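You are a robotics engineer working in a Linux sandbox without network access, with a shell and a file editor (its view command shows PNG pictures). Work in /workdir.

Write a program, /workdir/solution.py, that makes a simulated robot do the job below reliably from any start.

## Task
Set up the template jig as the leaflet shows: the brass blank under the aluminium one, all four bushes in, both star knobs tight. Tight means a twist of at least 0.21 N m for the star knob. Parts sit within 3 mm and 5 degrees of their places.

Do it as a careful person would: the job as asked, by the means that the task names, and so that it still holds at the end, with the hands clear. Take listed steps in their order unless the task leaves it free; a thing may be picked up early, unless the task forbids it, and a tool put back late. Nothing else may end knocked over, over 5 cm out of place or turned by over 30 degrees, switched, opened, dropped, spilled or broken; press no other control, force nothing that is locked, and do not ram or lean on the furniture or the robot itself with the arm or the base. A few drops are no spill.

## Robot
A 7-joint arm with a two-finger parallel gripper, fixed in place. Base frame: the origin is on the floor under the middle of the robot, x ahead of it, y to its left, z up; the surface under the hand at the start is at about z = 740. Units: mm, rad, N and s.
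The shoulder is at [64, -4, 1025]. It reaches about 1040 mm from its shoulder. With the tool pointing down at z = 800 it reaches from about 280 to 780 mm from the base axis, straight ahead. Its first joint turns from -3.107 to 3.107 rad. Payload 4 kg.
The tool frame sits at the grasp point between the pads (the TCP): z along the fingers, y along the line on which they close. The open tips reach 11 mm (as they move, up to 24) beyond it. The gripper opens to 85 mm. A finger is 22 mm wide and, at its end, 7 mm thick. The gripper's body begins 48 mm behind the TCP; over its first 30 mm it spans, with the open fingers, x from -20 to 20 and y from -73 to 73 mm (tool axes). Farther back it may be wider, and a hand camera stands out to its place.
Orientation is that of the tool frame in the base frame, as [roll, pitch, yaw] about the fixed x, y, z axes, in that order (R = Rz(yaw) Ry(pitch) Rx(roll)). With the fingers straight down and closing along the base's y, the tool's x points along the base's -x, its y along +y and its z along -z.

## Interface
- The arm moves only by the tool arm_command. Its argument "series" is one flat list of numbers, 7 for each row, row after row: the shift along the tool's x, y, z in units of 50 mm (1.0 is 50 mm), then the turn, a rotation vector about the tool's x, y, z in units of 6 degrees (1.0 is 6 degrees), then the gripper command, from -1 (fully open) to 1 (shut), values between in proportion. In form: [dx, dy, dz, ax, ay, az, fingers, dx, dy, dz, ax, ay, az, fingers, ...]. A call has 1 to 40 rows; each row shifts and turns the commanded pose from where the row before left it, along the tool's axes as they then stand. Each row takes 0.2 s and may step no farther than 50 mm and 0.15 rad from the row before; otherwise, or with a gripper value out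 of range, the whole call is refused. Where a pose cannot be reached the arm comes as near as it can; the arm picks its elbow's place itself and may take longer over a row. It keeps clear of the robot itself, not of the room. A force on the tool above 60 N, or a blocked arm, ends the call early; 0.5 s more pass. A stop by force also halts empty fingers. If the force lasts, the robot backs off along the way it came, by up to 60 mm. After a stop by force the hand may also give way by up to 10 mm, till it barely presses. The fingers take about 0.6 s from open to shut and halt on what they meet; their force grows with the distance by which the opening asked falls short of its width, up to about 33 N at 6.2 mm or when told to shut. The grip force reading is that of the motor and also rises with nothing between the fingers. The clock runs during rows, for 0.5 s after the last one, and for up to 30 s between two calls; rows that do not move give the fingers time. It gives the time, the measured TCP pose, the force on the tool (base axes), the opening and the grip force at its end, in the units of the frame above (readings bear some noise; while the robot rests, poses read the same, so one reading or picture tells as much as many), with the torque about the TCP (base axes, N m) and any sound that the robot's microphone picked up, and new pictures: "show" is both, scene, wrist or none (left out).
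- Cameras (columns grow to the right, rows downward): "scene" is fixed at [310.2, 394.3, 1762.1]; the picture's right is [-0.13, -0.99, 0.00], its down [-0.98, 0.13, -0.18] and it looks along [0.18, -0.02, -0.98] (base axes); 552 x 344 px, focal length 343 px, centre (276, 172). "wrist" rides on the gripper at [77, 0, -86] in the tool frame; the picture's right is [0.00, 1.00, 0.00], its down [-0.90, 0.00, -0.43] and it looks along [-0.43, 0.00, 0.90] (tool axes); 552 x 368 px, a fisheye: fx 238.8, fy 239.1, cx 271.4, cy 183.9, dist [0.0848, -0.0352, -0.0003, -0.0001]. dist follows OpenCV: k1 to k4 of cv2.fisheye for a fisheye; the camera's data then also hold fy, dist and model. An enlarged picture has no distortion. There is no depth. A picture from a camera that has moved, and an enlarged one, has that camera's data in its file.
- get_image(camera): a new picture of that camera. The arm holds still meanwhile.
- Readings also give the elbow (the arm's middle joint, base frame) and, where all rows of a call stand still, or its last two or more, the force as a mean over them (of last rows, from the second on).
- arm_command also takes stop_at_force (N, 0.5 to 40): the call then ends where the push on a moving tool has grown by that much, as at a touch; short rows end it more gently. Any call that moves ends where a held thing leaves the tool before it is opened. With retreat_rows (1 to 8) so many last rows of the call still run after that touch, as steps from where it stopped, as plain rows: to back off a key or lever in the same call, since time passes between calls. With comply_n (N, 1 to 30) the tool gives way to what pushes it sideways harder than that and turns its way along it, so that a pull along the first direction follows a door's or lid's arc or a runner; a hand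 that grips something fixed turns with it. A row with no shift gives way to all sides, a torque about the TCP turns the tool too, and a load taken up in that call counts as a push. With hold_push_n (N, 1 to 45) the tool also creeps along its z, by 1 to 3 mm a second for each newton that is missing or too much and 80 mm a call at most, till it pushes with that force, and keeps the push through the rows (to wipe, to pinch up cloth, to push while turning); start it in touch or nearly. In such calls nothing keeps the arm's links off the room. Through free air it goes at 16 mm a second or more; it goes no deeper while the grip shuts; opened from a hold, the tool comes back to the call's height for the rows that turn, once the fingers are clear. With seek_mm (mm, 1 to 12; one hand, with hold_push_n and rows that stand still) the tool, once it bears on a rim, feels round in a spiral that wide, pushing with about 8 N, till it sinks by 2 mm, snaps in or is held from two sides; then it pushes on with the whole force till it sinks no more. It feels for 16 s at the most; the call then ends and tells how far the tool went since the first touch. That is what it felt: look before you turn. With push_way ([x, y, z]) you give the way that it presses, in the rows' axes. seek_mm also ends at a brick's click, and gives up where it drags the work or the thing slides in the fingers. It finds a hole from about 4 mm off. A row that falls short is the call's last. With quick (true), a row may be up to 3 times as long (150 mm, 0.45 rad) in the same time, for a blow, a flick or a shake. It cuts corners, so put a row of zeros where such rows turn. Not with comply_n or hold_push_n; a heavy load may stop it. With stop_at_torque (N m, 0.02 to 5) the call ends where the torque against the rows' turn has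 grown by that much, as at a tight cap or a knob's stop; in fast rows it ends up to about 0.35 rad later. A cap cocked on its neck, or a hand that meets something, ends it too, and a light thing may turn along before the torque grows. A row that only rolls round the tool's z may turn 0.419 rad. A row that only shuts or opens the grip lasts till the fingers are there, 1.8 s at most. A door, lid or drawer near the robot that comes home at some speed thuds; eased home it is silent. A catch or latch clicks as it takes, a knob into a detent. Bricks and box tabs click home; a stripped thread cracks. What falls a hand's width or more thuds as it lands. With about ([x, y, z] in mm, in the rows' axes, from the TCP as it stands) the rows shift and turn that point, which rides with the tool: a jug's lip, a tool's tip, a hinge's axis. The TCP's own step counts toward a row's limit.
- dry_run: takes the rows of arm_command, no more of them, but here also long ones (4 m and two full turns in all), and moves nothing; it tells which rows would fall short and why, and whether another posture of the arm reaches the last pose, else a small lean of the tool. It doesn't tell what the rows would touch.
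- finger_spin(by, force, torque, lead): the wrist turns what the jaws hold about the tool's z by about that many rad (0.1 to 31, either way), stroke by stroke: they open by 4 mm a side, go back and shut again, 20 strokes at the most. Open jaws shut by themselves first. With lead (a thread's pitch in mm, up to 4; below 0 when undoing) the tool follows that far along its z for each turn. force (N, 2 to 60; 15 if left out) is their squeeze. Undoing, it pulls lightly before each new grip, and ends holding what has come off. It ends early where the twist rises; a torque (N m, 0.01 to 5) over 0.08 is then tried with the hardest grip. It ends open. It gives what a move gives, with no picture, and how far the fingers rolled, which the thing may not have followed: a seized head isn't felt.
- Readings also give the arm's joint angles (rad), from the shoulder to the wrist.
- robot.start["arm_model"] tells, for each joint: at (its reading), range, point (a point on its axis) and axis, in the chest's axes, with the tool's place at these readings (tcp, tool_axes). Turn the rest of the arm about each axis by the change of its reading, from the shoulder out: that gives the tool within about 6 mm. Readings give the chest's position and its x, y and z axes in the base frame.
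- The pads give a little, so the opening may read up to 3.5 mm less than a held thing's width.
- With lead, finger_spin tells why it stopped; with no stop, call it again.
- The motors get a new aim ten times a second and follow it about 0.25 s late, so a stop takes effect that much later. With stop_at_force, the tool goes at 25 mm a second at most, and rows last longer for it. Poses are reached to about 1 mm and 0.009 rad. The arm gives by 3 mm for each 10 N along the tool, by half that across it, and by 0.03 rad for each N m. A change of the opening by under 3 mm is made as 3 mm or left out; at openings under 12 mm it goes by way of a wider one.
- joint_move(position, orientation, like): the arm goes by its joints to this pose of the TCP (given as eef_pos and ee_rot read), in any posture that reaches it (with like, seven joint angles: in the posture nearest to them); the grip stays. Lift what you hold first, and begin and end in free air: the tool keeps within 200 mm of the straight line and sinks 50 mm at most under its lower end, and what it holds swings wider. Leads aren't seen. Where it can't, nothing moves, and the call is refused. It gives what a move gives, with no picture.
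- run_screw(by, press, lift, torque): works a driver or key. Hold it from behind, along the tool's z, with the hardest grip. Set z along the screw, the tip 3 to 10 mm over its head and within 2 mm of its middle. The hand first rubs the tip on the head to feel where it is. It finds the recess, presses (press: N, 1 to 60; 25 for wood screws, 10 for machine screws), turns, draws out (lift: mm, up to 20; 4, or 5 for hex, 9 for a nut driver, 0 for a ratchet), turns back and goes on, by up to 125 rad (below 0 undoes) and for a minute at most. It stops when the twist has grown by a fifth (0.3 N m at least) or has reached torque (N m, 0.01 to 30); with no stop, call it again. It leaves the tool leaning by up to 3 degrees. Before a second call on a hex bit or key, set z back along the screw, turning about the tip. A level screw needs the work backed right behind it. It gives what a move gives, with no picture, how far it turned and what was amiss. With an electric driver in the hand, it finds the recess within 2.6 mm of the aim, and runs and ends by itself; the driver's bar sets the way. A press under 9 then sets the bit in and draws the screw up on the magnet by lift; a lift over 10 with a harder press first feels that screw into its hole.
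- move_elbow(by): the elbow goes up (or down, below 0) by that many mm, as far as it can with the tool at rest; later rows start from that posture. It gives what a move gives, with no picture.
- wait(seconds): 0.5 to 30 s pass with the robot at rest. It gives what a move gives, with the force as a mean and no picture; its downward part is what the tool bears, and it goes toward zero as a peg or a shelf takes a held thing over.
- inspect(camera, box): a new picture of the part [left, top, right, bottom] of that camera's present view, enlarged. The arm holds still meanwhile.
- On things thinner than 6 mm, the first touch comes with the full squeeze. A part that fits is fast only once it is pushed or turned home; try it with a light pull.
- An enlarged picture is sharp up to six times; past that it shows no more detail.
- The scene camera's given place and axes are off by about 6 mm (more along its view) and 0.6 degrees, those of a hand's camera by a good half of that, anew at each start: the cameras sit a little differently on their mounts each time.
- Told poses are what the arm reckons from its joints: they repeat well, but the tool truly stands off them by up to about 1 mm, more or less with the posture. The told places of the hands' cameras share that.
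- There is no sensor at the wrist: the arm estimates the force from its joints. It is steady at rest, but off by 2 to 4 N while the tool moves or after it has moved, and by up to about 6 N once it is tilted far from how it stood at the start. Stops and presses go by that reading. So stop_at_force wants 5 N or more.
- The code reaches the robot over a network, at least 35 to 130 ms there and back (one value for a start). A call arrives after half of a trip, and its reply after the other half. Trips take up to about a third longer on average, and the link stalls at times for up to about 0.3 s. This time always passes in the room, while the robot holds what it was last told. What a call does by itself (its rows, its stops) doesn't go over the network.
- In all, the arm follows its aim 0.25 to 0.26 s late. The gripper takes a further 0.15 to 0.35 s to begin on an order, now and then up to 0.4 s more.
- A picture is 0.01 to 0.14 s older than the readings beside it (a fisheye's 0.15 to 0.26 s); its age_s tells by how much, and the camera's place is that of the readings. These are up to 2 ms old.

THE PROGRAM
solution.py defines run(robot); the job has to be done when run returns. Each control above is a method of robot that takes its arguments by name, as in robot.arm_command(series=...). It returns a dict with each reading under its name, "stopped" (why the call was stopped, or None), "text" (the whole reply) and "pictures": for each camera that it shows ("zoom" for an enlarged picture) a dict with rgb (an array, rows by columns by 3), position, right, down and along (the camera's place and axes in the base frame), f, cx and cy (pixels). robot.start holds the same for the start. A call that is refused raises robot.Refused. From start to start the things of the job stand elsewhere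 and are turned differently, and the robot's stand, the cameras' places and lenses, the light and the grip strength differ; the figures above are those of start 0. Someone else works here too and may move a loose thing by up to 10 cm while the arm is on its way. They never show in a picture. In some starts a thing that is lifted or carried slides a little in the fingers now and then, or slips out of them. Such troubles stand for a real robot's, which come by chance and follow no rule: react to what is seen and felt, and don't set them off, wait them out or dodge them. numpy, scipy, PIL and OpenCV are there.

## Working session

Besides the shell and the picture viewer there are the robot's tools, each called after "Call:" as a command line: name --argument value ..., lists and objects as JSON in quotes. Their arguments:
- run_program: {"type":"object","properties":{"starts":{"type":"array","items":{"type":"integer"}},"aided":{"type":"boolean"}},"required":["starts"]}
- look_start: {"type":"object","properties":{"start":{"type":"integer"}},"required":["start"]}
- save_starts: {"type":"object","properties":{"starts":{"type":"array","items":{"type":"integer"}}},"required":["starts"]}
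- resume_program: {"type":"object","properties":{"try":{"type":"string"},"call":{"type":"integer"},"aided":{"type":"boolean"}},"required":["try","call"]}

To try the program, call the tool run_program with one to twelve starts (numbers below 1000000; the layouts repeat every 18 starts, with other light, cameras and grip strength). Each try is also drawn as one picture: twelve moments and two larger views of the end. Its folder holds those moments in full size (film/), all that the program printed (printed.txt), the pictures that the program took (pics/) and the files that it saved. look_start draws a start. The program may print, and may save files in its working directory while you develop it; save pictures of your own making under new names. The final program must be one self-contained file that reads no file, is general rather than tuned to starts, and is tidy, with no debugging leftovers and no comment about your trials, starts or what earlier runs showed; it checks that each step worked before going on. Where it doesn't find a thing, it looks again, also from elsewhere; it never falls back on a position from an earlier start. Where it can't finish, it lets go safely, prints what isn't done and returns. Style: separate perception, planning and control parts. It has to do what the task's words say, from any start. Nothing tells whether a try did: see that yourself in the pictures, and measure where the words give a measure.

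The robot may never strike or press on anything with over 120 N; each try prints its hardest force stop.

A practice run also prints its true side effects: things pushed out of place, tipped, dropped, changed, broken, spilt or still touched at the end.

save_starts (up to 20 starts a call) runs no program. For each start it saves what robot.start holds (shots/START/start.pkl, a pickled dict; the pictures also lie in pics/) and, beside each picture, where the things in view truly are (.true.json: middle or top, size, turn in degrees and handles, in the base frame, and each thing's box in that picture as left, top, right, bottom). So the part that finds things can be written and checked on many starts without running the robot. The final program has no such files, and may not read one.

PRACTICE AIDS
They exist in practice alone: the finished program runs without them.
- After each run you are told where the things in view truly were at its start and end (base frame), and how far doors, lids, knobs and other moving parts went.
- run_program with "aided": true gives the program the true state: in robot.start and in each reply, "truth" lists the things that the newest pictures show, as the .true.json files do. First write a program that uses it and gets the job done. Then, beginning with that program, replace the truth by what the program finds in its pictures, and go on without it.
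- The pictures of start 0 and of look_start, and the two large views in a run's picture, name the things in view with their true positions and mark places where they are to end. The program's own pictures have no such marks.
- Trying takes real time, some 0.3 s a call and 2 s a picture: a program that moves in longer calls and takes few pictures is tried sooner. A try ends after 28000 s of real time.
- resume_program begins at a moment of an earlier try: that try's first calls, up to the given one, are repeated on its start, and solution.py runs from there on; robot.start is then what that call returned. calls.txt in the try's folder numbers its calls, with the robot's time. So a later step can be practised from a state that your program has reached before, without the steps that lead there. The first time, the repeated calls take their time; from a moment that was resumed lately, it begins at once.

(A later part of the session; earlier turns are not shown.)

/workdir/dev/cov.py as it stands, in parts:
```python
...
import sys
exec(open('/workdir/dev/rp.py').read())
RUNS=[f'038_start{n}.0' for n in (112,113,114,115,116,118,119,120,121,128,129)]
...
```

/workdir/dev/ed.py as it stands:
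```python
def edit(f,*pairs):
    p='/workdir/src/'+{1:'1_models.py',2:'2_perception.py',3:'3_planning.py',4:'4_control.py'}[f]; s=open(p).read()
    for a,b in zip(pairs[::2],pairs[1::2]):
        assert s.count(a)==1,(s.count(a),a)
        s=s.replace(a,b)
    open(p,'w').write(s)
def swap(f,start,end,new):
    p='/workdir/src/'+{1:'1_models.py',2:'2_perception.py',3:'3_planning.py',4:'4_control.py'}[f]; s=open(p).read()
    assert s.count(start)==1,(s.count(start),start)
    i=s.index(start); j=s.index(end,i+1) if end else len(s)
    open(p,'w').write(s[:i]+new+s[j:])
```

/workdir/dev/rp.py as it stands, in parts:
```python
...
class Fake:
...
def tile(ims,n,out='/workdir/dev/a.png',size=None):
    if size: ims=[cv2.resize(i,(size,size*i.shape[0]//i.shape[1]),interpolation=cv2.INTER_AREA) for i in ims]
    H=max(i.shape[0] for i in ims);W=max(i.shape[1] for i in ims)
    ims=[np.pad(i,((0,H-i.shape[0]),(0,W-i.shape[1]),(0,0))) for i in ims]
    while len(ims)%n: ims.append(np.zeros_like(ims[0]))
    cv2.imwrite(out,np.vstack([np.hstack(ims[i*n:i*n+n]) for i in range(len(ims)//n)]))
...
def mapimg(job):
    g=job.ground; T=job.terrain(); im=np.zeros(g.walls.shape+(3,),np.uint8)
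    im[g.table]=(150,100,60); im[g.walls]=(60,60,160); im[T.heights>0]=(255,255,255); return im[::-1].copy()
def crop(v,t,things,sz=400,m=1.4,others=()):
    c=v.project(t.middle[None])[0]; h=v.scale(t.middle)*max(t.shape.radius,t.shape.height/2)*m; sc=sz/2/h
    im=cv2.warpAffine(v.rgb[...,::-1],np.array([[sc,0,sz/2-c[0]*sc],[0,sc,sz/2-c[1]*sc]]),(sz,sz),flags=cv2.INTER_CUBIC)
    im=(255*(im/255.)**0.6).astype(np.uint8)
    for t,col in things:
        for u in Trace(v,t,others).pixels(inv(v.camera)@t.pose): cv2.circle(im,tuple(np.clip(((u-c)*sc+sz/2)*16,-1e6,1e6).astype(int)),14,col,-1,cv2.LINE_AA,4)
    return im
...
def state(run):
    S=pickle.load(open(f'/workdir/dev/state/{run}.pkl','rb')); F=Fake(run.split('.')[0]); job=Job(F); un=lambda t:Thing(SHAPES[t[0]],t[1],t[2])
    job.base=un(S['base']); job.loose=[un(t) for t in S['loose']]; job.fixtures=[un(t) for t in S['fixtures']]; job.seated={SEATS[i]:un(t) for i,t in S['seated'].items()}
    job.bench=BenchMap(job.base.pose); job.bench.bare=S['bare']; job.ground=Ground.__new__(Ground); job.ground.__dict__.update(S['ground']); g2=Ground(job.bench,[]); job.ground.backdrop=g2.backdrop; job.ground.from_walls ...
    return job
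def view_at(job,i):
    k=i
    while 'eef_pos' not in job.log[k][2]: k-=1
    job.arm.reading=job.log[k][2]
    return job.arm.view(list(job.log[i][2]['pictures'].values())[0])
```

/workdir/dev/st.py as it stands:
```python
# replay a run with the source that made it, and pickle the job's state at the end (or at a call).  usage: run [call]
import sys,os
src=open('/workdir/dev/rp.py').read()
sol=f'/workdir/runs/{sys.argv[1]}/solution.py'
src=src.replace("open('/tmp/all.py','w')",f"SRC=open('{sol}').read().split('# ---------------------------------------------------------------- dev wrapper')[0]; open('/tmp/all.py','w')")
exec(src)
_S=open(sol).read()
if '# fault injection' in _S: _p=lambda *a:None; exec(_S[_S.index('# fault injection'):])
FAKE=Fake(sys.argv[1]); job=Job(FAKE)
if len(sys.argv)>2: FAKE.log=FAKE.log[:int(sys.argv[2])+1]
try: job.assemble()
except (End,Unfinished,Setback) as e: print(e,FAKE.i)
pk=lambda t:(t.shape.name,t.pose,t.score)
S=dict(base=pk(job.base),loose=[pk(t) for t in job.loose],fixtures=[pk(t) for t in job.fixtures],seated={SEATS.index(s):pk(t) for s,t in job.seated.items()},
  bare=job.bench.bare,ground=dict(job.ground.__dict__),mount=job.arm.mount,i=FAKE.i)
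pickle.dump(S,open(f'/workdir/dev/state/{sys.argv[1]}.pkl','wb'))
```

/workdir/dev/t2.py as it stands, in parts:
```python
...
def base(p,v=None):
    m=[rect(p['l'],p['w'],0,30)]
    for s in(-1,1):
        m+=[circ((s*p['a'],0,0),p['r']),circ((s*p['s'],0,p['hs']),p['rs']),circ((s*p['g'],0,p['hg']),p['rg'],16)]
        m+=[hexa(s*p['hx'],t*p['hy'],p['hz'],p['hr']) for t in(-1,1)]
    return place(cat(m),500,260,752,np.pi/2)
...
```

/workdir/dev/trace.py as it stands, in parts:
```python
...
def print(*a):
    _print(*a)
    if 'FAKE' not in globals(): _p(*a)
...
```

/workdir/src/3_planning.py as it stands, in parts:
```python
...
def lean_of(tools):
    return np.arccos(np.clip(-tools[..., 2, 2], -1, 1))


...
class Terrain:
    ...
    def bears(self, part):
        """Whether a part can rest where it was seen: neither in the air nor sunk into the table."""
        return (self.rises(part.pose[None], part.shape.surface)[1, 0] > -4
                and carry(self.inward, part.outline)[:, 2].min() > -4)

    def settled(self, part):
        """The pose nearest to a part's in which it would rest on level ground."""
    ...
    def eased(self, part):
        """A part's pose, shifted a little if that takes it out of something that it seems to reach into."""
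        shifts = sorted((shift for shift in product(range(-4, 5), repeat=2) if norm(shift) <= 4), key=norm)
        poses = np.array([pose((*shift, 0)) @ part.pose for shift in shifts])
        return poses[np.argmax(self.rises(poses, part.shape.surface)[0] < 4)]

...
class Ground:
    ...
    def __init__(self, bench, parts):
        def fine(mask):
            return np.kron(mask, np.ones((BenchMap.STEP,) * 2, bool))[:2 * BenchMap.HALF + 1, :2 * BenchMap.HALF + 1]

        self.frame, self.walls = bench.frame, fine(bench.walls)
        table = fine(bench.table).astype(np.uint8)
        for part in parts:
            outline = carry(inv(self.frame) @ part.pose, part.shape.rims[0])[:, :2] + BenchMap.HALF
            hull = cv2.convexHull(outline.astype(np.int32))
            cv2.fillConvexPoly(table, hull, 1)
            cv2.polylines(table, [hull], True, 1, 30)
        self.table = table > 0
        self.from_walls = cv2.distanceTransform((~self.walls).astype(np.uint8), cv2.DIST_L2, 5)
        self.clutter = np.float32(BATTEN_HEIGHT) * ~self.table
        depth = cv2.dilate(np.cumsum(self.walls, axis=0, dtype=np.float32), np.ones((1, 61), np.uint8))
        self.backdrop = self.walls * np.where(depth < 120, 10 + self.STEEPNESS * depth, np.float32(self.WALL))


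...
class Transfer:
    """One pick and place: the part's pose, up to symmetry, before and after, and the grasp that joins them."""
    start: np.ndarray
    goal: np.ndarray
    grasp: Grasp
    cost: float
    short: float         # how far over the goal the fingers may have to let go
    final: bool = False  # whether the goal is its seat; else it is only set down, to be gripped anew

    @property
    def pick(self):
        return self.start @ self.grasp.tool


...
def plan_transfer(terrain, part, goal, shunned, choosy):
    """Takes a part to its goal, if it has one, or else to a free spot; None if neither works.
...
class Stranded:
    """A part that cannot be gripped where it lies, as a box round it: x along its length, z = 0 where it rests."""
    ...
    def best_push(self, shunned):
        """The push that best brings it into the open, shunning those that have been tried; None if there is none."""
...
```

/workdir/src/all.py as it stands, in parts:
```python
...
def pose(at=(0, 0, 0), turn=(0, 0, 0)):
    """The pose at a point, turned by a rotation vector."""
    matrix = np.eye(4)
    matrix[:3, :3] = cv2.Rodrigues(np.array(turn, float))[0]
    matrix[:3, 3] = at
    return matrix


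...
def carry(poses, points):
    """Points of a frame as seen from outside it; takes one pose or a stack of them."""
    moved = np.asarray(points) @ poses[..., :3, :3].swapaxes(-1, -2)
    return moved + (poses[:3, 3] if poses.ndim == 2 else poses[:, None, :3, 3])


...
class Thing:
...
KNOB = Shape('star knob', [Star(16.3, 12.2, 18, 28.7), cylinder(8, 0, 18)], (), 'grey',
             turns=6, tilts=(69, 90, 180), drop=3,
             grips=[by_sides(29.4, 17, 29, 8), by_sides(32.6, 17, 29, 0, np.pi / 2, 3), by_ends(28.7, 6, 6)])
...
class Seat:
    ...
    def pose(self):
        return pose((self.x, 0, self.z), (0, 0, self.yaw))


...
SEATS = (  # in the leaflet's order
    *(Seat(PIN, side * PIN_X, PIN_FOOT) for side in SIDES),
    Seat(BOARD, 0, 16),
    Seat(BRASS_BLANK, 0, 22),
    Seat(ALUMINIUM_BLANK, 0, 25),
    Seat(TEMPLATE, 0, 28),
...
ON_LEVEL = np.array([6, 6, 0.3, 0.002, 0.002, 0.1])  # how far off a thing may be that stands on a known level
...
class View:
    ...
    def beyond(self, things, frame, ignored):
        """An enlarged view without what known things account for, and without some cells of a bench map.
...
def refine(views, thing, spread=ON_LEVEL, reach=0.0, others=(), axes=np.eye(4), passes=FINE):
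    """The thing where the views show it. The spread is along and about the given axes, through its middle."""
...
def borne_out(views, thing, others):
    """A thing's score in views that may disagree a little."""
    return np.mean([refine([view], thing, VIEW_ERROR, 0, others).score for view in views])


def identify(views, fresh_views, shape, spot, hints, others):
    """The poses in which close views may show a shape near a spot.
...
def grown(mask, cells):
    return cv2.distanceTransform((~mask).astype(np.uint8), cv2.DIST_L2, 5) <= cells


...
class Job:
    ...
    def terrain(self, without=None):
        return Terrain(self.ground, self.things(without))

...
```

```bash
cd /workdir; sed -n 86,125p runs/045_start130/trace.txt | cut -c1-200; cat > /tmp/v.py <<'E'
exec(open('/workdir/dev/rp.py').read())
log=Fake('045_start130').log
ims=[]
for i in range(122,168):
    n,k,o=log[i]
    if o.get('pictures'):
        p=list(o['pictures'].values())[0]; im=p['rgb'][...,::-1].copy(); cv2.putText(im,str(i),(10,40),0,1.2,(0,255,255),2); ims.append(im); print(i,n,o.get('opening'))
    else: print(i,n,o.get('opening'),o.get('eef_pos'),o.get('ee_rot'))
tile(ims,4,size=420)
E
OMP_NUM_THREADS=1 python3 /tmp/v.py
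```

```text
#258   down [0.94 0.31 4.63] of 5.7 F [-0.9, 0.2, 2.5] row 3: 
#261   hand 0.68 off [0.01 0.01 0.03] [-0.1  0.  -0. ] guide 0.08 [0. 0.]
#263   down [-0.18 -0.28  4.61] of 5.7 F [-0.3, -0.4, 3.7] row 3: 
#264 Trying again: the aluminium blank does not go down.
#266   hand 0.68 off [-0.02 -0.03 -0.07] [-0.1  0.  -0. ] guide 0.07 [0. 0.]
#268   down [-0.1   0.39  4.88] of 5.7 F [-1.2, 0.1, 3.4] row 3: 
#271   hand 0.70 off [-0.03 -0.04 -0.05] [-0.1  0.  -0. ] guide 0.08 [0. 0.]
#273   down [0.87 0.25 4.75] of 5.7 F [0.6, 1.0, 3.8] row 3: 
#276   hand 0.69 off [0.16 0.31 0.62] [-0.1  0.2 -0.1] guide 0.09 [0. 0.]
#278   down [ 0.07 -0.48  4.18] of 5.7 F [0.2, -0.1, 3.5] row 3: 
#281   hand 0.69 off [0.01 0.04 0.07] [-0.   0.1 -0. ] guide 0.10 [0. 0.]
#283   down [-0.23  0.62  4.  ] of 5.7 F [0.2, -1.5, 2.9] row 3: 
#284 Trying again: the aluminium blank does not go down.
#286   hand 0.70 off [-0.02  0.    0.03] [-0.1  0.   0. ] guide 0.11 [0. 0.]
#288   down [0.25 0.09 4.08] of 5.7 F [0.5, 0.8, 1.9] row 3: 
#291   hand 0.69 off [-0.01  0.01  0.05] [-0.1  0.  -0. ] guide 0.08 [0. 0.]
#293   down [-0.07 -0.52  3.94] of 5.7 F [1.7, -0.6, 1.5] row 3: 
#297 Trying again: the aluminium blank did not stay as it was put.
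#303   examine aluminium blank [619.  74. 758.] h1 -> [615.84  72.66 759.78] 0.80 tilt 12.5
#303   searched; truth []
#305 PICK aluminium blank at [615.76  72.75 759.59] tilt 12.5 cost 1.8 lean 12.5/0.0 play 6.0 short 4.3  sight 0.88
#309   lower lift stopped in row 5: the held thing left th [1.8, 1.0, 2.8]
#309 Trying again: the aluminium blank slipped out of the fingers.
#315   examine aluminium blank [616.  73. 760.] h1 -> [588.66  70.66 761.25] 0.87 tilt 0.1
#315   searched; truth []
#317 PICK aluminium blank at [588.96  70.8  761.53] tilt 0.2 cost 2.3 lean 0.2/0.0 play 6.0 short 1.3  sight 0.90
#323   hand 0.82 off [-0.01 -0.27  3.49] [ -0.1 -10.3  -0.9] guide 0.12 [0. 0.]
#326   down [-0.84 -0.4  24.26] of 30.0 F [0.0, -0.8, 1.1] row 3: 
#329   hand 0.84 off [ 0.05 -0.02 -0.02] [ 0.  -0.4  0. ] guide 0.24 [0. 0.]
#335   down [0.16 0.08 0.6 ] of 30.0 F [-0.5, 0.0, 5.6] 
#339   back 0.83 off [ 0.46 -0.22  0.04] [-0.1 -0.  -0. ]
#341   miss drill template [572.   4. 756.] 0.16
#341 Trying again: the drill template is not where it was seen.
#343   overlook [572.   4. 750.] True
#350   examine drill template [577.   4. 756.] h1 -> [577.24   4.3  755.6 ] 0.75 tilt 0.1
#350   searched; truth []
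#352 PICK drill template at [577.29   4.4  755.88] tilt 0.1 cost 0.8 lean 0.1/0.0 play 6.0 short 3.3  sight 0.78
#359 DROP drill template 1 13 [577.2   4.4 844.8]
#359 Trying again: the drill template slipped out of the fingers.
#365   examine drill template [577.   4. 756.] h1 -> [575.24   4.41 756.05] 0.76 tilt 0.1
122 arm_command 85.1 [520.3, 103.1, 923.7] [-3.14, -0.146, 0.22]
123 inspect None
124 arm_command 85.1 [617.5, 60.5, 923.0] [3.141, 0.251, 1.293]
125 inspect None
126 arm_command 85.1 [531.4, 15.8, 891.6] [3.141, -0.349, 0.51]
127 inspect None
128 arm_command 85.1 [616.7, 67.2, 922.4] [3.14, 0.25, -1.063]
129 inspect None
130 arm_command 68.5 [637.3, 73.6, 858.6] [-2.963, 0.001, 1.585]
131 inspect None
132 arm_command 68.5 [621.9, 73.5, 803.3] [-2.963, 0.001, 1.585]
133 arm_command 68.8 [622.5, 74.0, 769.9] [-2.962, 0.002, 1.585]
134 arm_command 55.0 [622.2, 74.7, 772.1] [-2.955, 0.002, 1.585]
135 arm_command 55.0 [622.0, 73.8, 788.2] [-2.96, 0.003, 1.585]
136 arm_command 55.0 [501.5, 261.4, 820.8] [-3.131, 0.0, 1.569]
137 inspect None
138 arm_command 55.0 [504.0, 259.6, 805.5] [-2.926, -0.121, 1.543]
139 arm_command 55.0 [503.5, 258.9, 804.6] [-2.926, -0.121, 1.543]
140 arm_command 55.0 [504.2, 259.3, 792.1] [-2.927, -0.121, 1.543]
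141 arm_command 55.0 [503.6, 259.1, 811.0] [-2.926, -0.121, 1.543]
142 arm_command 55.0 [503.0, 259.0, 816.9] [-2.926, -0.121, 1.543]
143 inspect None
144 arm_command 55.0 [503.0, 258.6, 804.6] [-2.92, -0.113, 1.543]
145 arm_command 55.0 [502.8, 259.1, 792.6] [-2.92, -0.113, 1.543]
146 arm_command 55.0 [503.8, 261.3, 791.4] [-2.953, -0.108, 1.537]
147 arm_command 55.0 [505.5, 259.9, 806.6] [-2.948, -0.114, 1.538]
148 arm_command 55.0 [504.6, 258.2, 812.9] [-2.915, -0.115, 1.543]
149 arm_command 55.0 [503.8, 258.8, 815.7] [-2.916, -0.117, 1.543]
150 inspect None
151 arm_command 55.0 [503.2, 258.5, 803.6] [-2.916, -0.117, 1.543]
152 arm_command 55.0 [503.9, 259.2, 804.4] [-2.915, -0.117, 1.543]
153 arm_command 55.0 [503.9, 259.0, 792.5] [-2.922, -0.115, 1.543]
154 arm_command 55.0 [507.0, 260.7, 789.0] [-2.943, -0.101, 1.56]
155 arm_command 55.0 [509.5, 257.9, 805.7] [-2.934, -0.103, 1.555]
156 arm_command 55.0 [505.9, 256.4, 811.6] [-2.913, -0.118, 1.545]
157 arm_command 55.0 [503.7, 258.6, 815.9] [-2.913, -0.118, 1.545]
158 inspect None
159 arm_command 55.0 [503.1, 258.9, 803.8] [-2.913, -0.118, 1.545]
160 arm_command 55.0 [503.8, 259.5, 804.6] [-2.918, -0.126, 1.553]
161 arm_command 55.0 [503.8, 259.1, 805.0] [-2.92, -0.113, 1.553]
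162 arm_command 55.0 [504.5, 259.1, 792.1] [-2.92, -0.113, 1.553]
163 arm_command 55.0 [507.3, 262.2, 789.9] [-2.927, -0.107, 1.562]
164 arm_command 55.0 [508.1, 262.9, 809.9] [-2.924, -0.106, 1.564]
165 arm_command 55.0 [623.1, 73.7, 783.0] [-2.735, -0.108, 1.555]
166 inspect None
167 arm_command 55.0 [623.6, 73.5, 772.1] [-2.739, -0.108, 1.555]
```

View /workdir/dev/a.png

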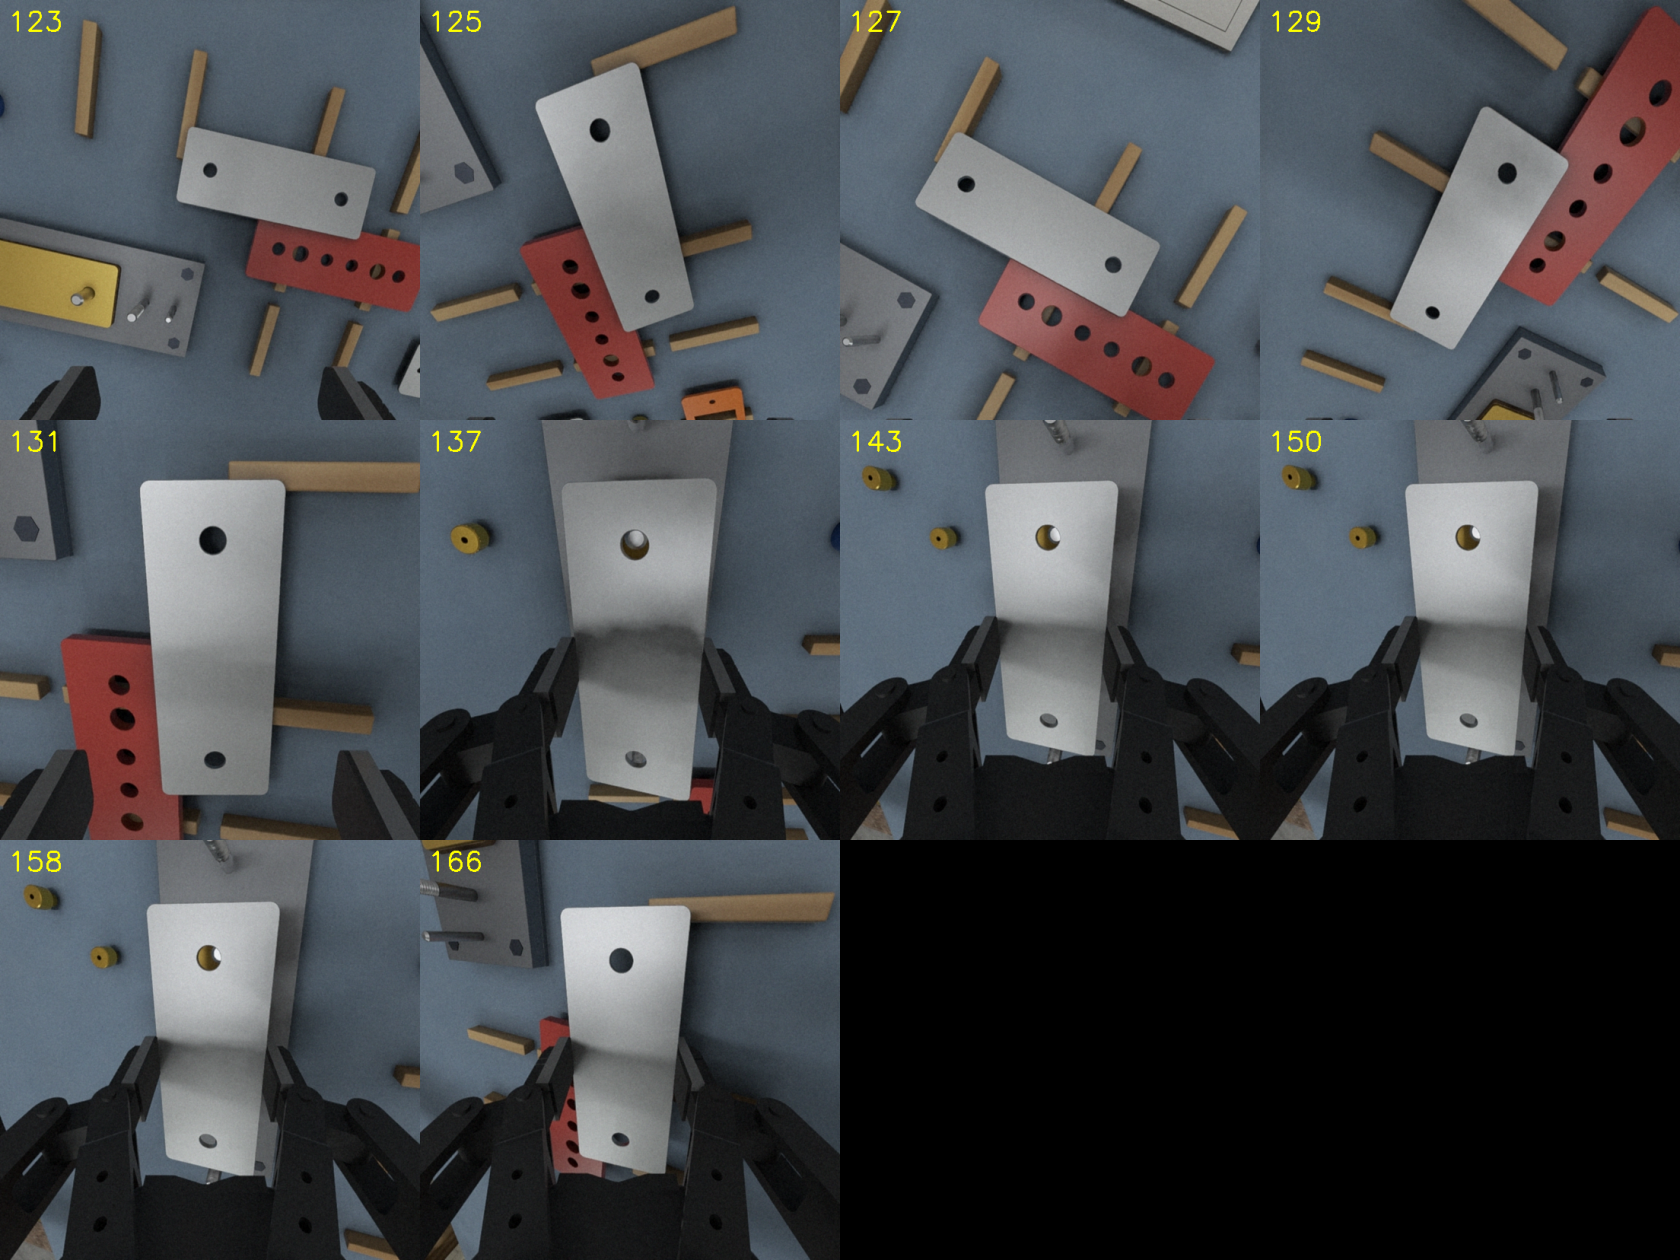

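```bash
cd /workdir; grep -n "" runs/045_start136/trace.txt | sed -n 112,134p | cut -c1-200; cat > /tmp/v.py <<'E'
exec(open('/workdir/dev/rp.py').read())
log=Fake('045_start136').log
ims=[]
for i in range(436,480):
    n,k,o=log[i]
    if o.get('pictures'):
        p=list(o['pictures'].values())[0]; im=p['rgb'][...,::-1].copy(); cv2.putText(im,str(i),(10,40),0,1.2,(0,255,255),2); ims.append(im)
tile(ims[:12],4,size=400)
E
OMP_NUM_THREADS=1 python3 /tmp/v.py; ls dev/state | grep 136
```

```text
112:#424   spin [500.5 160.  832.4] 16.406 None
113:#425   spin [501.1 159.9 830.2] 15.708 None
114:#426   spin [500.8 160.  829.8] 5.62 the twist at the wrist rose to the torque asked fo
115:#430   knob 0.74 off [ 0.39  0.13 -1.22]
116:#433   regain [ 0.8   0.6   0.69  1.71 -0.45  0.97 -2.22] -> [ 0.46  0.37 -0.09  1.67  0.04  1.1  -0.04]
117:#435 PICK star knob at [602.88 608.05 754.09] tilt 0.1 cost 5.5 lean 24.0/24.0 play 6.0 short 0.0  sight 0.76
118:#443 DROP star knob 3 20 [595.4 588.7 858.6]
119:#443 Trying again: the star knob slipped out of the fingers.
120:#449   examine star knob [603. 608. 754.] h1 -> none 0.34
121:#451   overlook [597. 593. 750.] True
122:#457   examine star knob [549. 531. 773.] h0 -> none 0.29
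123:#459   overlook [522. 560. 750.] True
124:#461   overlook [702. 560. 750.] True
125:#467   examine star knob [559. 511. 752.] h0 -> none 0.43
126:#469   overlook [521. 360. 750.] True
127:#475   examine star knob [542. 461. 773.] h0 -> none 0.36
128:#477   overlook [701. 360. 750.] True
129:#484   examine star knob [775. 505. 752.] h0 -> none 0.40
130:#486   overlook [342. 560. 750.] True
131:#492   examine star knob [203. 505. 752.] h0 -> none 0.30
132:#499   examine star knob [204. 552. 752.] h0 -> none 0.00
133:#501   overlook [341. 360. 750.] True
134:#507   examine star knob [203. 359. 752.] h0 -> none 0.32
```

View /workdir/dev/a.png

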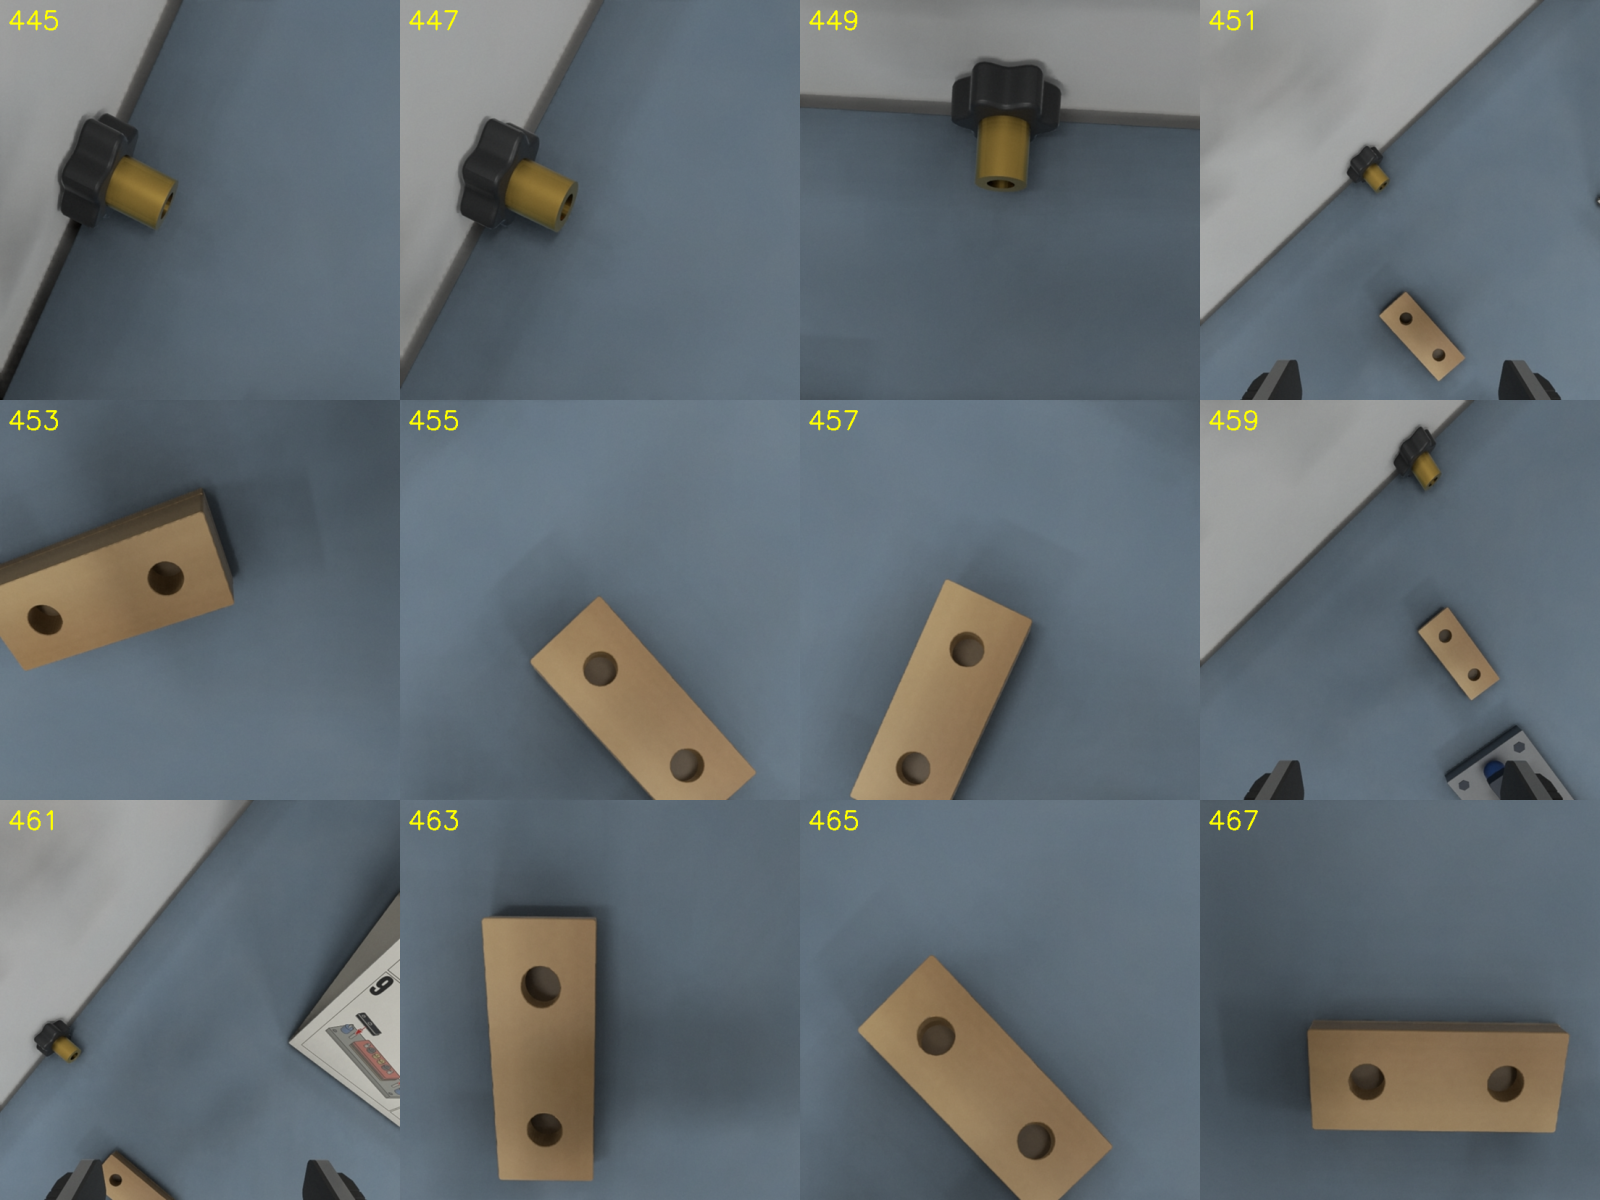

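```bash
cd /workdir; export OMP_NUM_THREADS=1; time python3 dev/st.py 045_start136 443; cat > /tmp/v.py <<'E'
exec(open('/workdir/dev/rp.py').read())
job=state('045_start136')
views=[view_at(job,i) for i in (445,447,449)]
walls=job.ground.walls; surveyed=walls|~job.ground.table
things=job.things()
ims=[]
for ign in (surveyed,walls):
  for v in views:
    f=v.beyond(things,job.ground.frame,ign); ims.append((v.rgb[...,::-1]*(0.4+0.6*f.heeded[...,None])).astype(np.uint8))
v=view_at(job,451); 
for ign in (surveyed,walls):
    f=v.beyond(things,job.ground.frame,ign); ims.append((v.rgb[...,::-1]*(0.4+0.6*f.heeded[...,None])).astype(np.uint8))
ims.append(mapimg(job))
tile(ims,3,size=450)
spot=np.array([602,634,755.])
for sp in (np.array([603,608,754.]),spot):
  for fr in (views,[v.beyond(things,job.ground.frame,surveyed) for v in views]):
    found=identify(views,fr,KNOB,sp,[],things); T=job.terrain()
    for p in found[:3]: print(p.middle,np.degrees(p.tilt),p.score,borne_out(views,p,things),T.bears(p))
    print()
E
python3 /tmp/v.py
```

```text
Trying again: the locating pin slipped out of the fingers.
Trying again: the locating pin slipped out of the fingers.
Trying again: the locating pin did not stay as it was put.
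Trying again: the brass blank slipped out of the fingers.
Trying again: the small bush slipped out of the fingers.
Trying again: the strap clamp slipped out of the fingers.
Trying again: the star knob slipped out of the fingers.
log ended 444
[602.64 633.57 754.32] 86.68898999824984 0.5114339393621411 0.5140789881243687 True
[602.66 633.58 754.32] 86.90536500802806 0.5101163868526545 0.5158729507321452 True
[602.65 633.59 754.27] 86.8262886953456 0.5088957911807467 0.5139526967009765 True

[602.67 622.96 753.5 ] 98.67109778086073 0.32798492989329603 0.34568461670071376 False
[602.79 623.11 753.31] 98.85430925620274 0.31430987094482554 0.3267282311403726 False
[602.69 626.61 755.85] 175.09625156871186 0.26856677021080494 0.26300026438864216 True

[602.65 633.58 754.3 ] 86.6714531935595 0.5030700250818145 0.5157144365643941 True
[602.66 633.6  754.26] 86.97231368571192 0.501915107413147 0.5151247557915409 True
[602.66 633.6  754.25] 86.84650033752004 0.4994722534053277 0.5134836642108151 True

[602.6  633.22 755.26] 85.72450456436223 0.3811102352485381 0.456257941375144 True
[604.41 634.54 747.12] 7.810943381561963 0.2752532544238707 0.26014419848964193 False
[604.48 634.62 746.76] 7.9535773017865425 0.2684289972949611 0.2412166901228081 False

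real	4m22.396s
user	4m21.035s
sys	0m1.483s
```

View /workdir/dev/a.png

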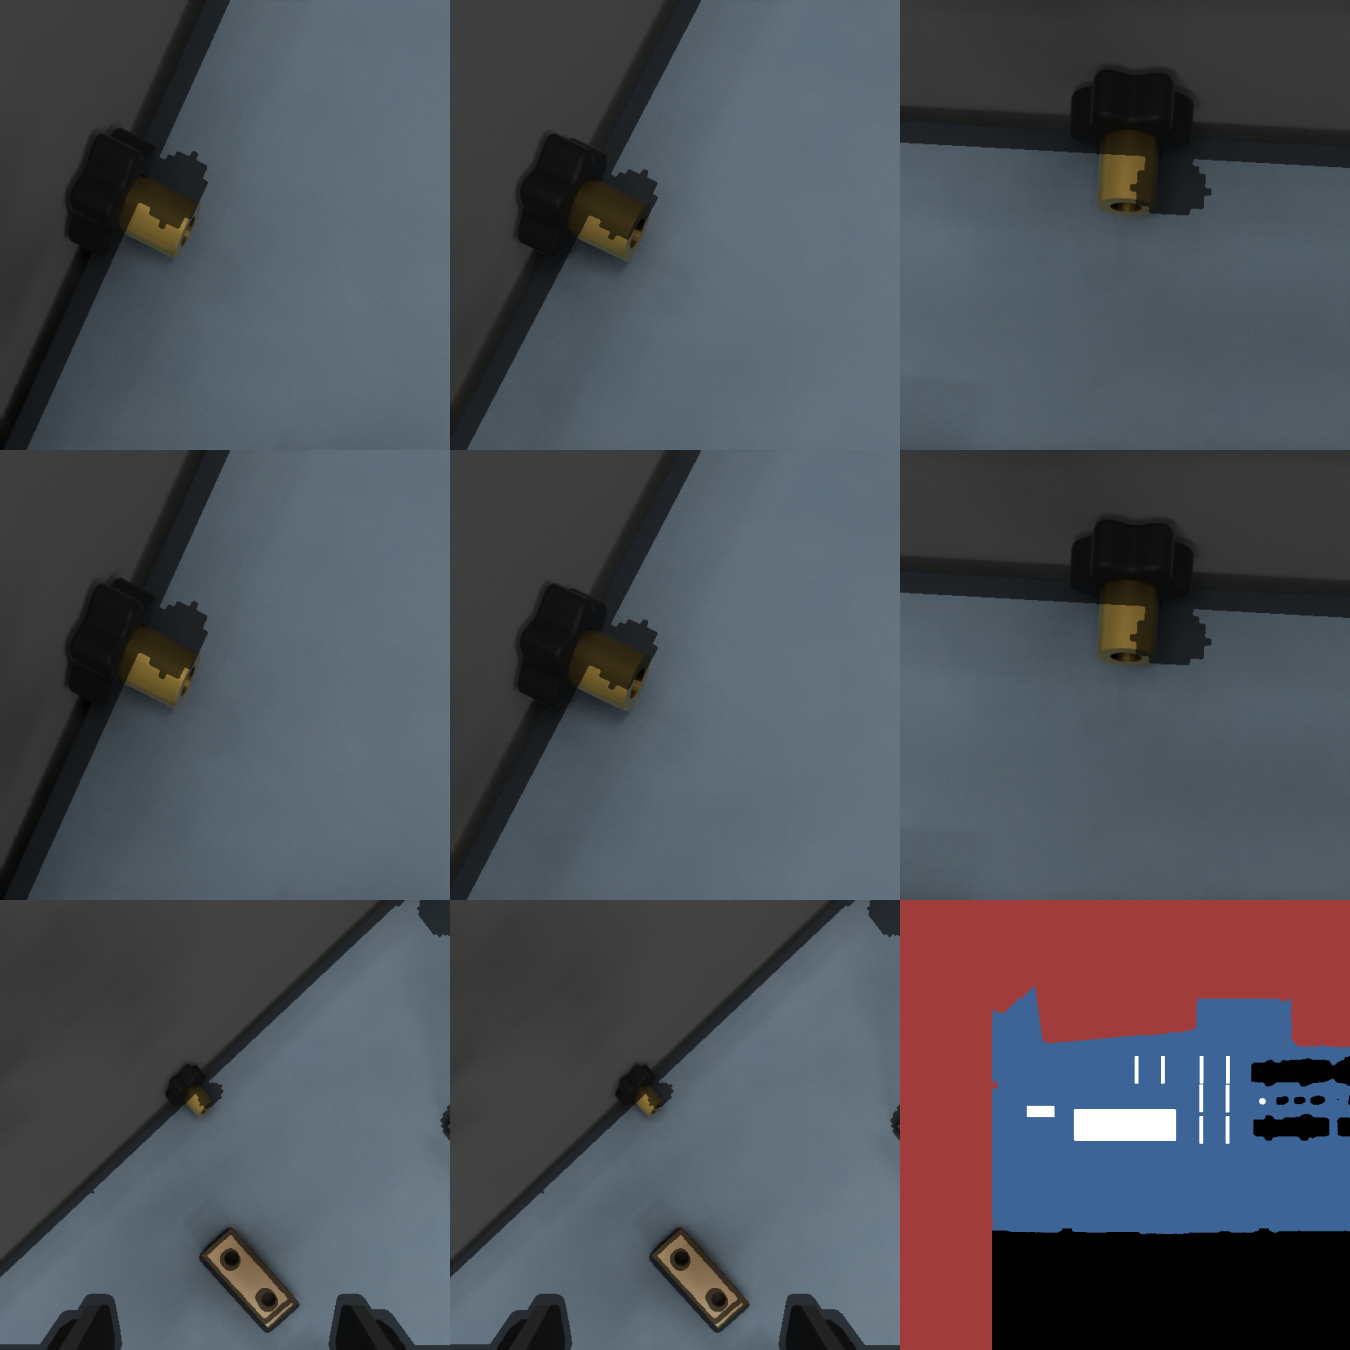

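```bash
cd /workdir; export OMP_NUM_THREADS=1; cat > /tmp/v.py <<'E'
exec(open('/workdir/dev/rp.py').read())
job=state('045_start136')
views=[view_at(job,i) for i in (445,447,449)]
things=job.things(); T=job.terrain()
p=identify(views,views,KNOB,np.array([603,608,754.]),[],things)[0]
r=refine(views,T.settled(p),ON_LEVEL,2,things); print(r.middle,np.degrees(r.tilt),borne_out(views,r,things))
p=Thing(KNOB,T.eased(p),p.score); print(p.middle)
pickle.dump(p.pose,open('/tmp/k.pkl','wb'))
t=plan_transfer(T,p,job.base.pose@SEATS[15].pose,[],True)
print(t and (t.cost,t.final,np.degrees(lean_of(t.pick)),t.pick[:3,3],t.grasp.width))
pu=Stranded(T,p).best_push([]); print(pu)
tile([crop(v,p,[(p,(0,255,0))],450) for v in views],3)
E
python3 /tmp/v.py
```

```text
[602.67 633.72 754.33] 89.987570413681 0.5278039691909231
[602.64 633.57 754.32]
None
None
```

View /workdir/dev/a.png

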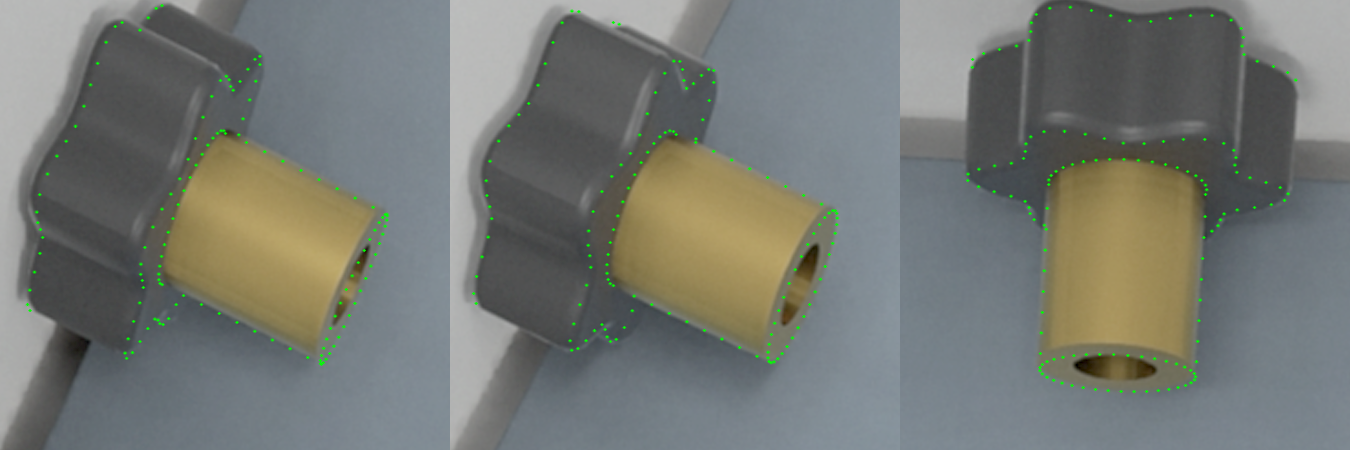

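```bash
cd /workdir; export OMP_NUM_THREADS=1; cat > /tmp/e.py <<'E'
import sys; sys.path.insert(0,'/workdir/dev')
from ed import *
swap(2,'''    @property
    def walls(self):''',None,'''    def covered_by(self, parts):
        """The cells in which some parts, or their shadows, hide the table."""
        covered = np.zeros(self.bare.shape, np.uint8)
        for part in parts:
            outline = (carry(inv(self.frame), part.outline)[:, :2] + self.HALF) / self.STEP
            cv2.fillConvexPoly(covered, cv2.convexHull(outline.astype(np.int32)), 1)
        return grown(covered > 0, 15 / self.STEP)

    def walls(self, covered):
        """All that is too broad to be a part and may be tall: the walls, the leaflets, and what is unseen."""
        table = self.table
        low = ~grown(~grown(table, 55 / self.STEP), 55 / self.STEP) | table
        before_table = (np.cumsum(low, axis=0) == 0) & low.any(0)
        broad = ~(low | before_table)
        return grown(broad | grown(broad, 16 / self.STEP) & ~(table | covered | before_table), 6 / self.STEP)
''')
swap(3,'''        self.frame, self.walls = bench.frame, fine(bench.walls)''','''        self.clutter =''','''        covered = bench.covered_by(parts)
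        self.frame, self.walls, self.table = bench.frame, fine(bench.walls(covered)), fine(bench.table | covered)
        self.from_walls = cv2.distanceTransform((~self.walls).astype(np.uint8), cv2.DIST_L2, 5)
        self.skirting = self.walls & grown(~self.walls, 40)  # a part that lies against a wall shows in front of this
''')
E
python3 /tmp/e.py; ls dev/state | head -80; cat dev/st0.py; cat dev/cov.py
```

```text
022_start10.pkl
022_start3.pkl
022_start7.pkl
022_start8.pkl
022_start9.pkl
023_start12.pkl
023_start13.pkl
023_start15.pkl
023_start16.pkl
023_start17.pkl
023_start7.pkl
023_start8.pkl
023_start9.pkl
024_start12.pkl
024_start13.pkl
024_start15.pkl
024_start8.pkl
035_start100.pkl
035_start101.pkl
035_start103.pkl
035_start104.pkl
035_start109.0.pkl
038_start112.0.pkl
038_start113.0.pkl
038_start114.0.pkl
038_start115.0.pkl
038_start115.pkl
038_start116.0.pkl
038_start118.0.pkl
038_start118.pkl
038_start119.0.pkl
038_start120.0.pkl
038_start121.0.pkl
038_start128.0.pkl
038_start128.pkl
038_start129.0.pkl
043_start117.0.pkl
043_start122.0.pkl
043_start123.0.pkl
043_start124.0.pkl
043_start124.pkl
043_start125.0.pkl
043_start126.0.pkl
045_start136.pkl
# state just after the survey.  usage: run
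import sys
exec(open('/workdir/dev/rp.py').read())
FAKE=Fake(sys.argv[1]); job=Job(FAKE); job.calibrate(); job.survey()
pk=lambda t:(t.shape.name,t.pose,t.score)
S=dict(base=pk(job.base),loose=[pk(t) for t in job.loose],fixtures=[pk(t) for t in job.fixtures],seated={},bare=job.bench.bare,ground=dict(job.ground.__dict__),mount=job.arm.mount,i=FAKE.i)
pickle.dump(S,open(f'/workdir/dev/state/{sys.argv[1]}.0.pkl','wb')); print(sys.argv[1],len(job.loose),len(job.fixtures))
# offline coverage of the planner for parts lying in awkward places.  usage: seed count [shape-name]
import sys
exec(open('/workdir/dev/rp.py').read())
RUNS=[f'038_start{n}.0' for n in (112,113,114,115,116,118,119,120,121,128,129)]
JOBS={}
def setup(seed,only=None):
    rng=np.random.default_rng(seed); run=RUNS[rng.integers(len(RUNS))]
    if run not in JOBS:
        j=state(run); j.log=None; j.arm.robot=None; JOBS[run]=(j,list(j.loose))
    job,loose=JOBS[run]; job.loose=list(loose); job.seated={}
    ks=[k for k,s in enumerate(SEATS) if not only or only in s.shape.name]; k=ks[rng.integers(len(ks))]
    for s in SEATS[:k+1]:
        p=min((t for t in job.loose if t.shape is s.shape),key=lambda t:norm(t.middle-job.base.middle)); job.loose.remove(p)
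        if s is not SEATS[k]: job.seated[s]=Thing(s.shape,job.base.pose@s.pose@pose(-UP*KNOB_TRAVEL*(s.shape is KNOB)))
    seat=SEATS[k]; shape=seat.shape; T=job.terrain(); goal=job.base.pose@seat.pose
    H=np.maximum(T.heights,job.ground.walls*100)
    def hs(P):
        l=carry(T.inward@P,body); c=np.clip(np.rint(l[:,:2]).astype(int)+640,0,1280); return H[c[:,1],c[:,0]],l
    body=np.vstack([shape.rims[0]]+[pr.shell(3) for pr in shape.prisms]+[[[x,y,z] for x in np.arange(-shape.prisms[0].half[0]*.7,shape.prisms[0].half[0]*.7,3) for y in np.arange(-shape.prisms[0].half[1]*.7,shape.prisms[0].half[1]*.7,3) for z in (0,shape.height)]])
    def ok(P,level):
        h,l=hs(P)
        if (h-l[:,2]>0.3).any(): return False
        low=l[:,2]<level+0.6; sup=l[low&(h>level-0.5),:2]
        if level==0: return True
        if len(sup)<2: return False
        m=carry(T.inward@P,UP*shape.height/2)[:2]
        return cv2.pointPolygonTest(cv2.convexHull(np.float32(sup)),tuple(map(float,m)),True)>-1
    for _ in range(20000):
        tilts=[0]*(shape is not PIN)+list(shape.tilts); tilt=tilts[rng.integers(len(tilts))]
        at=goal[:2,3] if rng.random()<.5 else p.middle[:2]+rng.random()*(goal[:2,3]-p.middle[:2])
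        at=at+rng.normal(0,25,2); yaw=rng.uniform(-np.pi,np.pi)
        if shape in PLATES: yaw=heading_of(goal)+rng.normal(0,.25)
        elif rng.random()<.4: yaw=heading_of(goal)+rng.integers(4)*np.pi/2
        P=pose((*at,job.base.pose[2,3]))@yawed(yaw)@shape.rest(tilt); h,l=hs(P); level=float(h[l[:,2]<0.6].max())
        if level>50: continue
        P=raised(P,level)
        if not ok(P,level): continue
        hit=0
        for _ in range(2):
            a=rng.uniform(-np.pi,np.pi); d=pose((np.cos(a),np.sin(a),0))
            for i in range(40):
                if not ok(d@P,level):
                    h,l=hs(d@P); hit+=(h-l[:,2]>0.3).any(); break
                P=d@P
        if hit<1+(seed%2): continue
        return job,Thing(shape,P,0.8),goal,k
_ps=Stranded.pushes
def _ps2(s,*st):
    for p in _ps(s,*st): p.st=st; yield p
Stranded.pushes=_ps2
def solve(job,part,goal):
    steps=[]; job.loose.append(part); shunned=[]
    for _ in range(7):
        t=plan_transfer(job.terrain(part),part,goal,[],False)
        if t: return True,steps+['direct' if t.final else 'aside']
        for o in bystanders(part,job.loose):
            t=plan_transfer(job.terrain(o),o,None,[],False)
            if t: job.loose.remove(o); job.loose.append(Thing(o.shape,t.goal)); steps.append('clear'); break
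        else:
            S=Stranded(job.terrain(part),part); p=S.best_push(shunned)
            if p is None: return False,steps+['NOPUSH']
            shunned.append(p.tool); out=S.outcome(*p.st); steps.append(f'push{p.opening}/{p.st[1]}/{out:.0f}')
            part.pose=S.pushed(*p.st)[0]@inv(S.frame)@part.pose
    return False,steps
if __name__=='__main__':
    s0,n=int(sys.argv[1]),int(sys.argv[2])
    for seed in range(s0,s0+n):
        job,part,goal,k=setup(seed,*sys.argv[3:]); at=carry(inv(job.base.pose),part.middle); t0=time.time()
        good,steps=solve(job,part,goal)
        print('ok ' if good else 'BAD',seed,k,part.shape.name,at.round(),round(np.degrees(part.tilt)),*steps,f'{time.time()-t0:.0f}s',flush=True)
```

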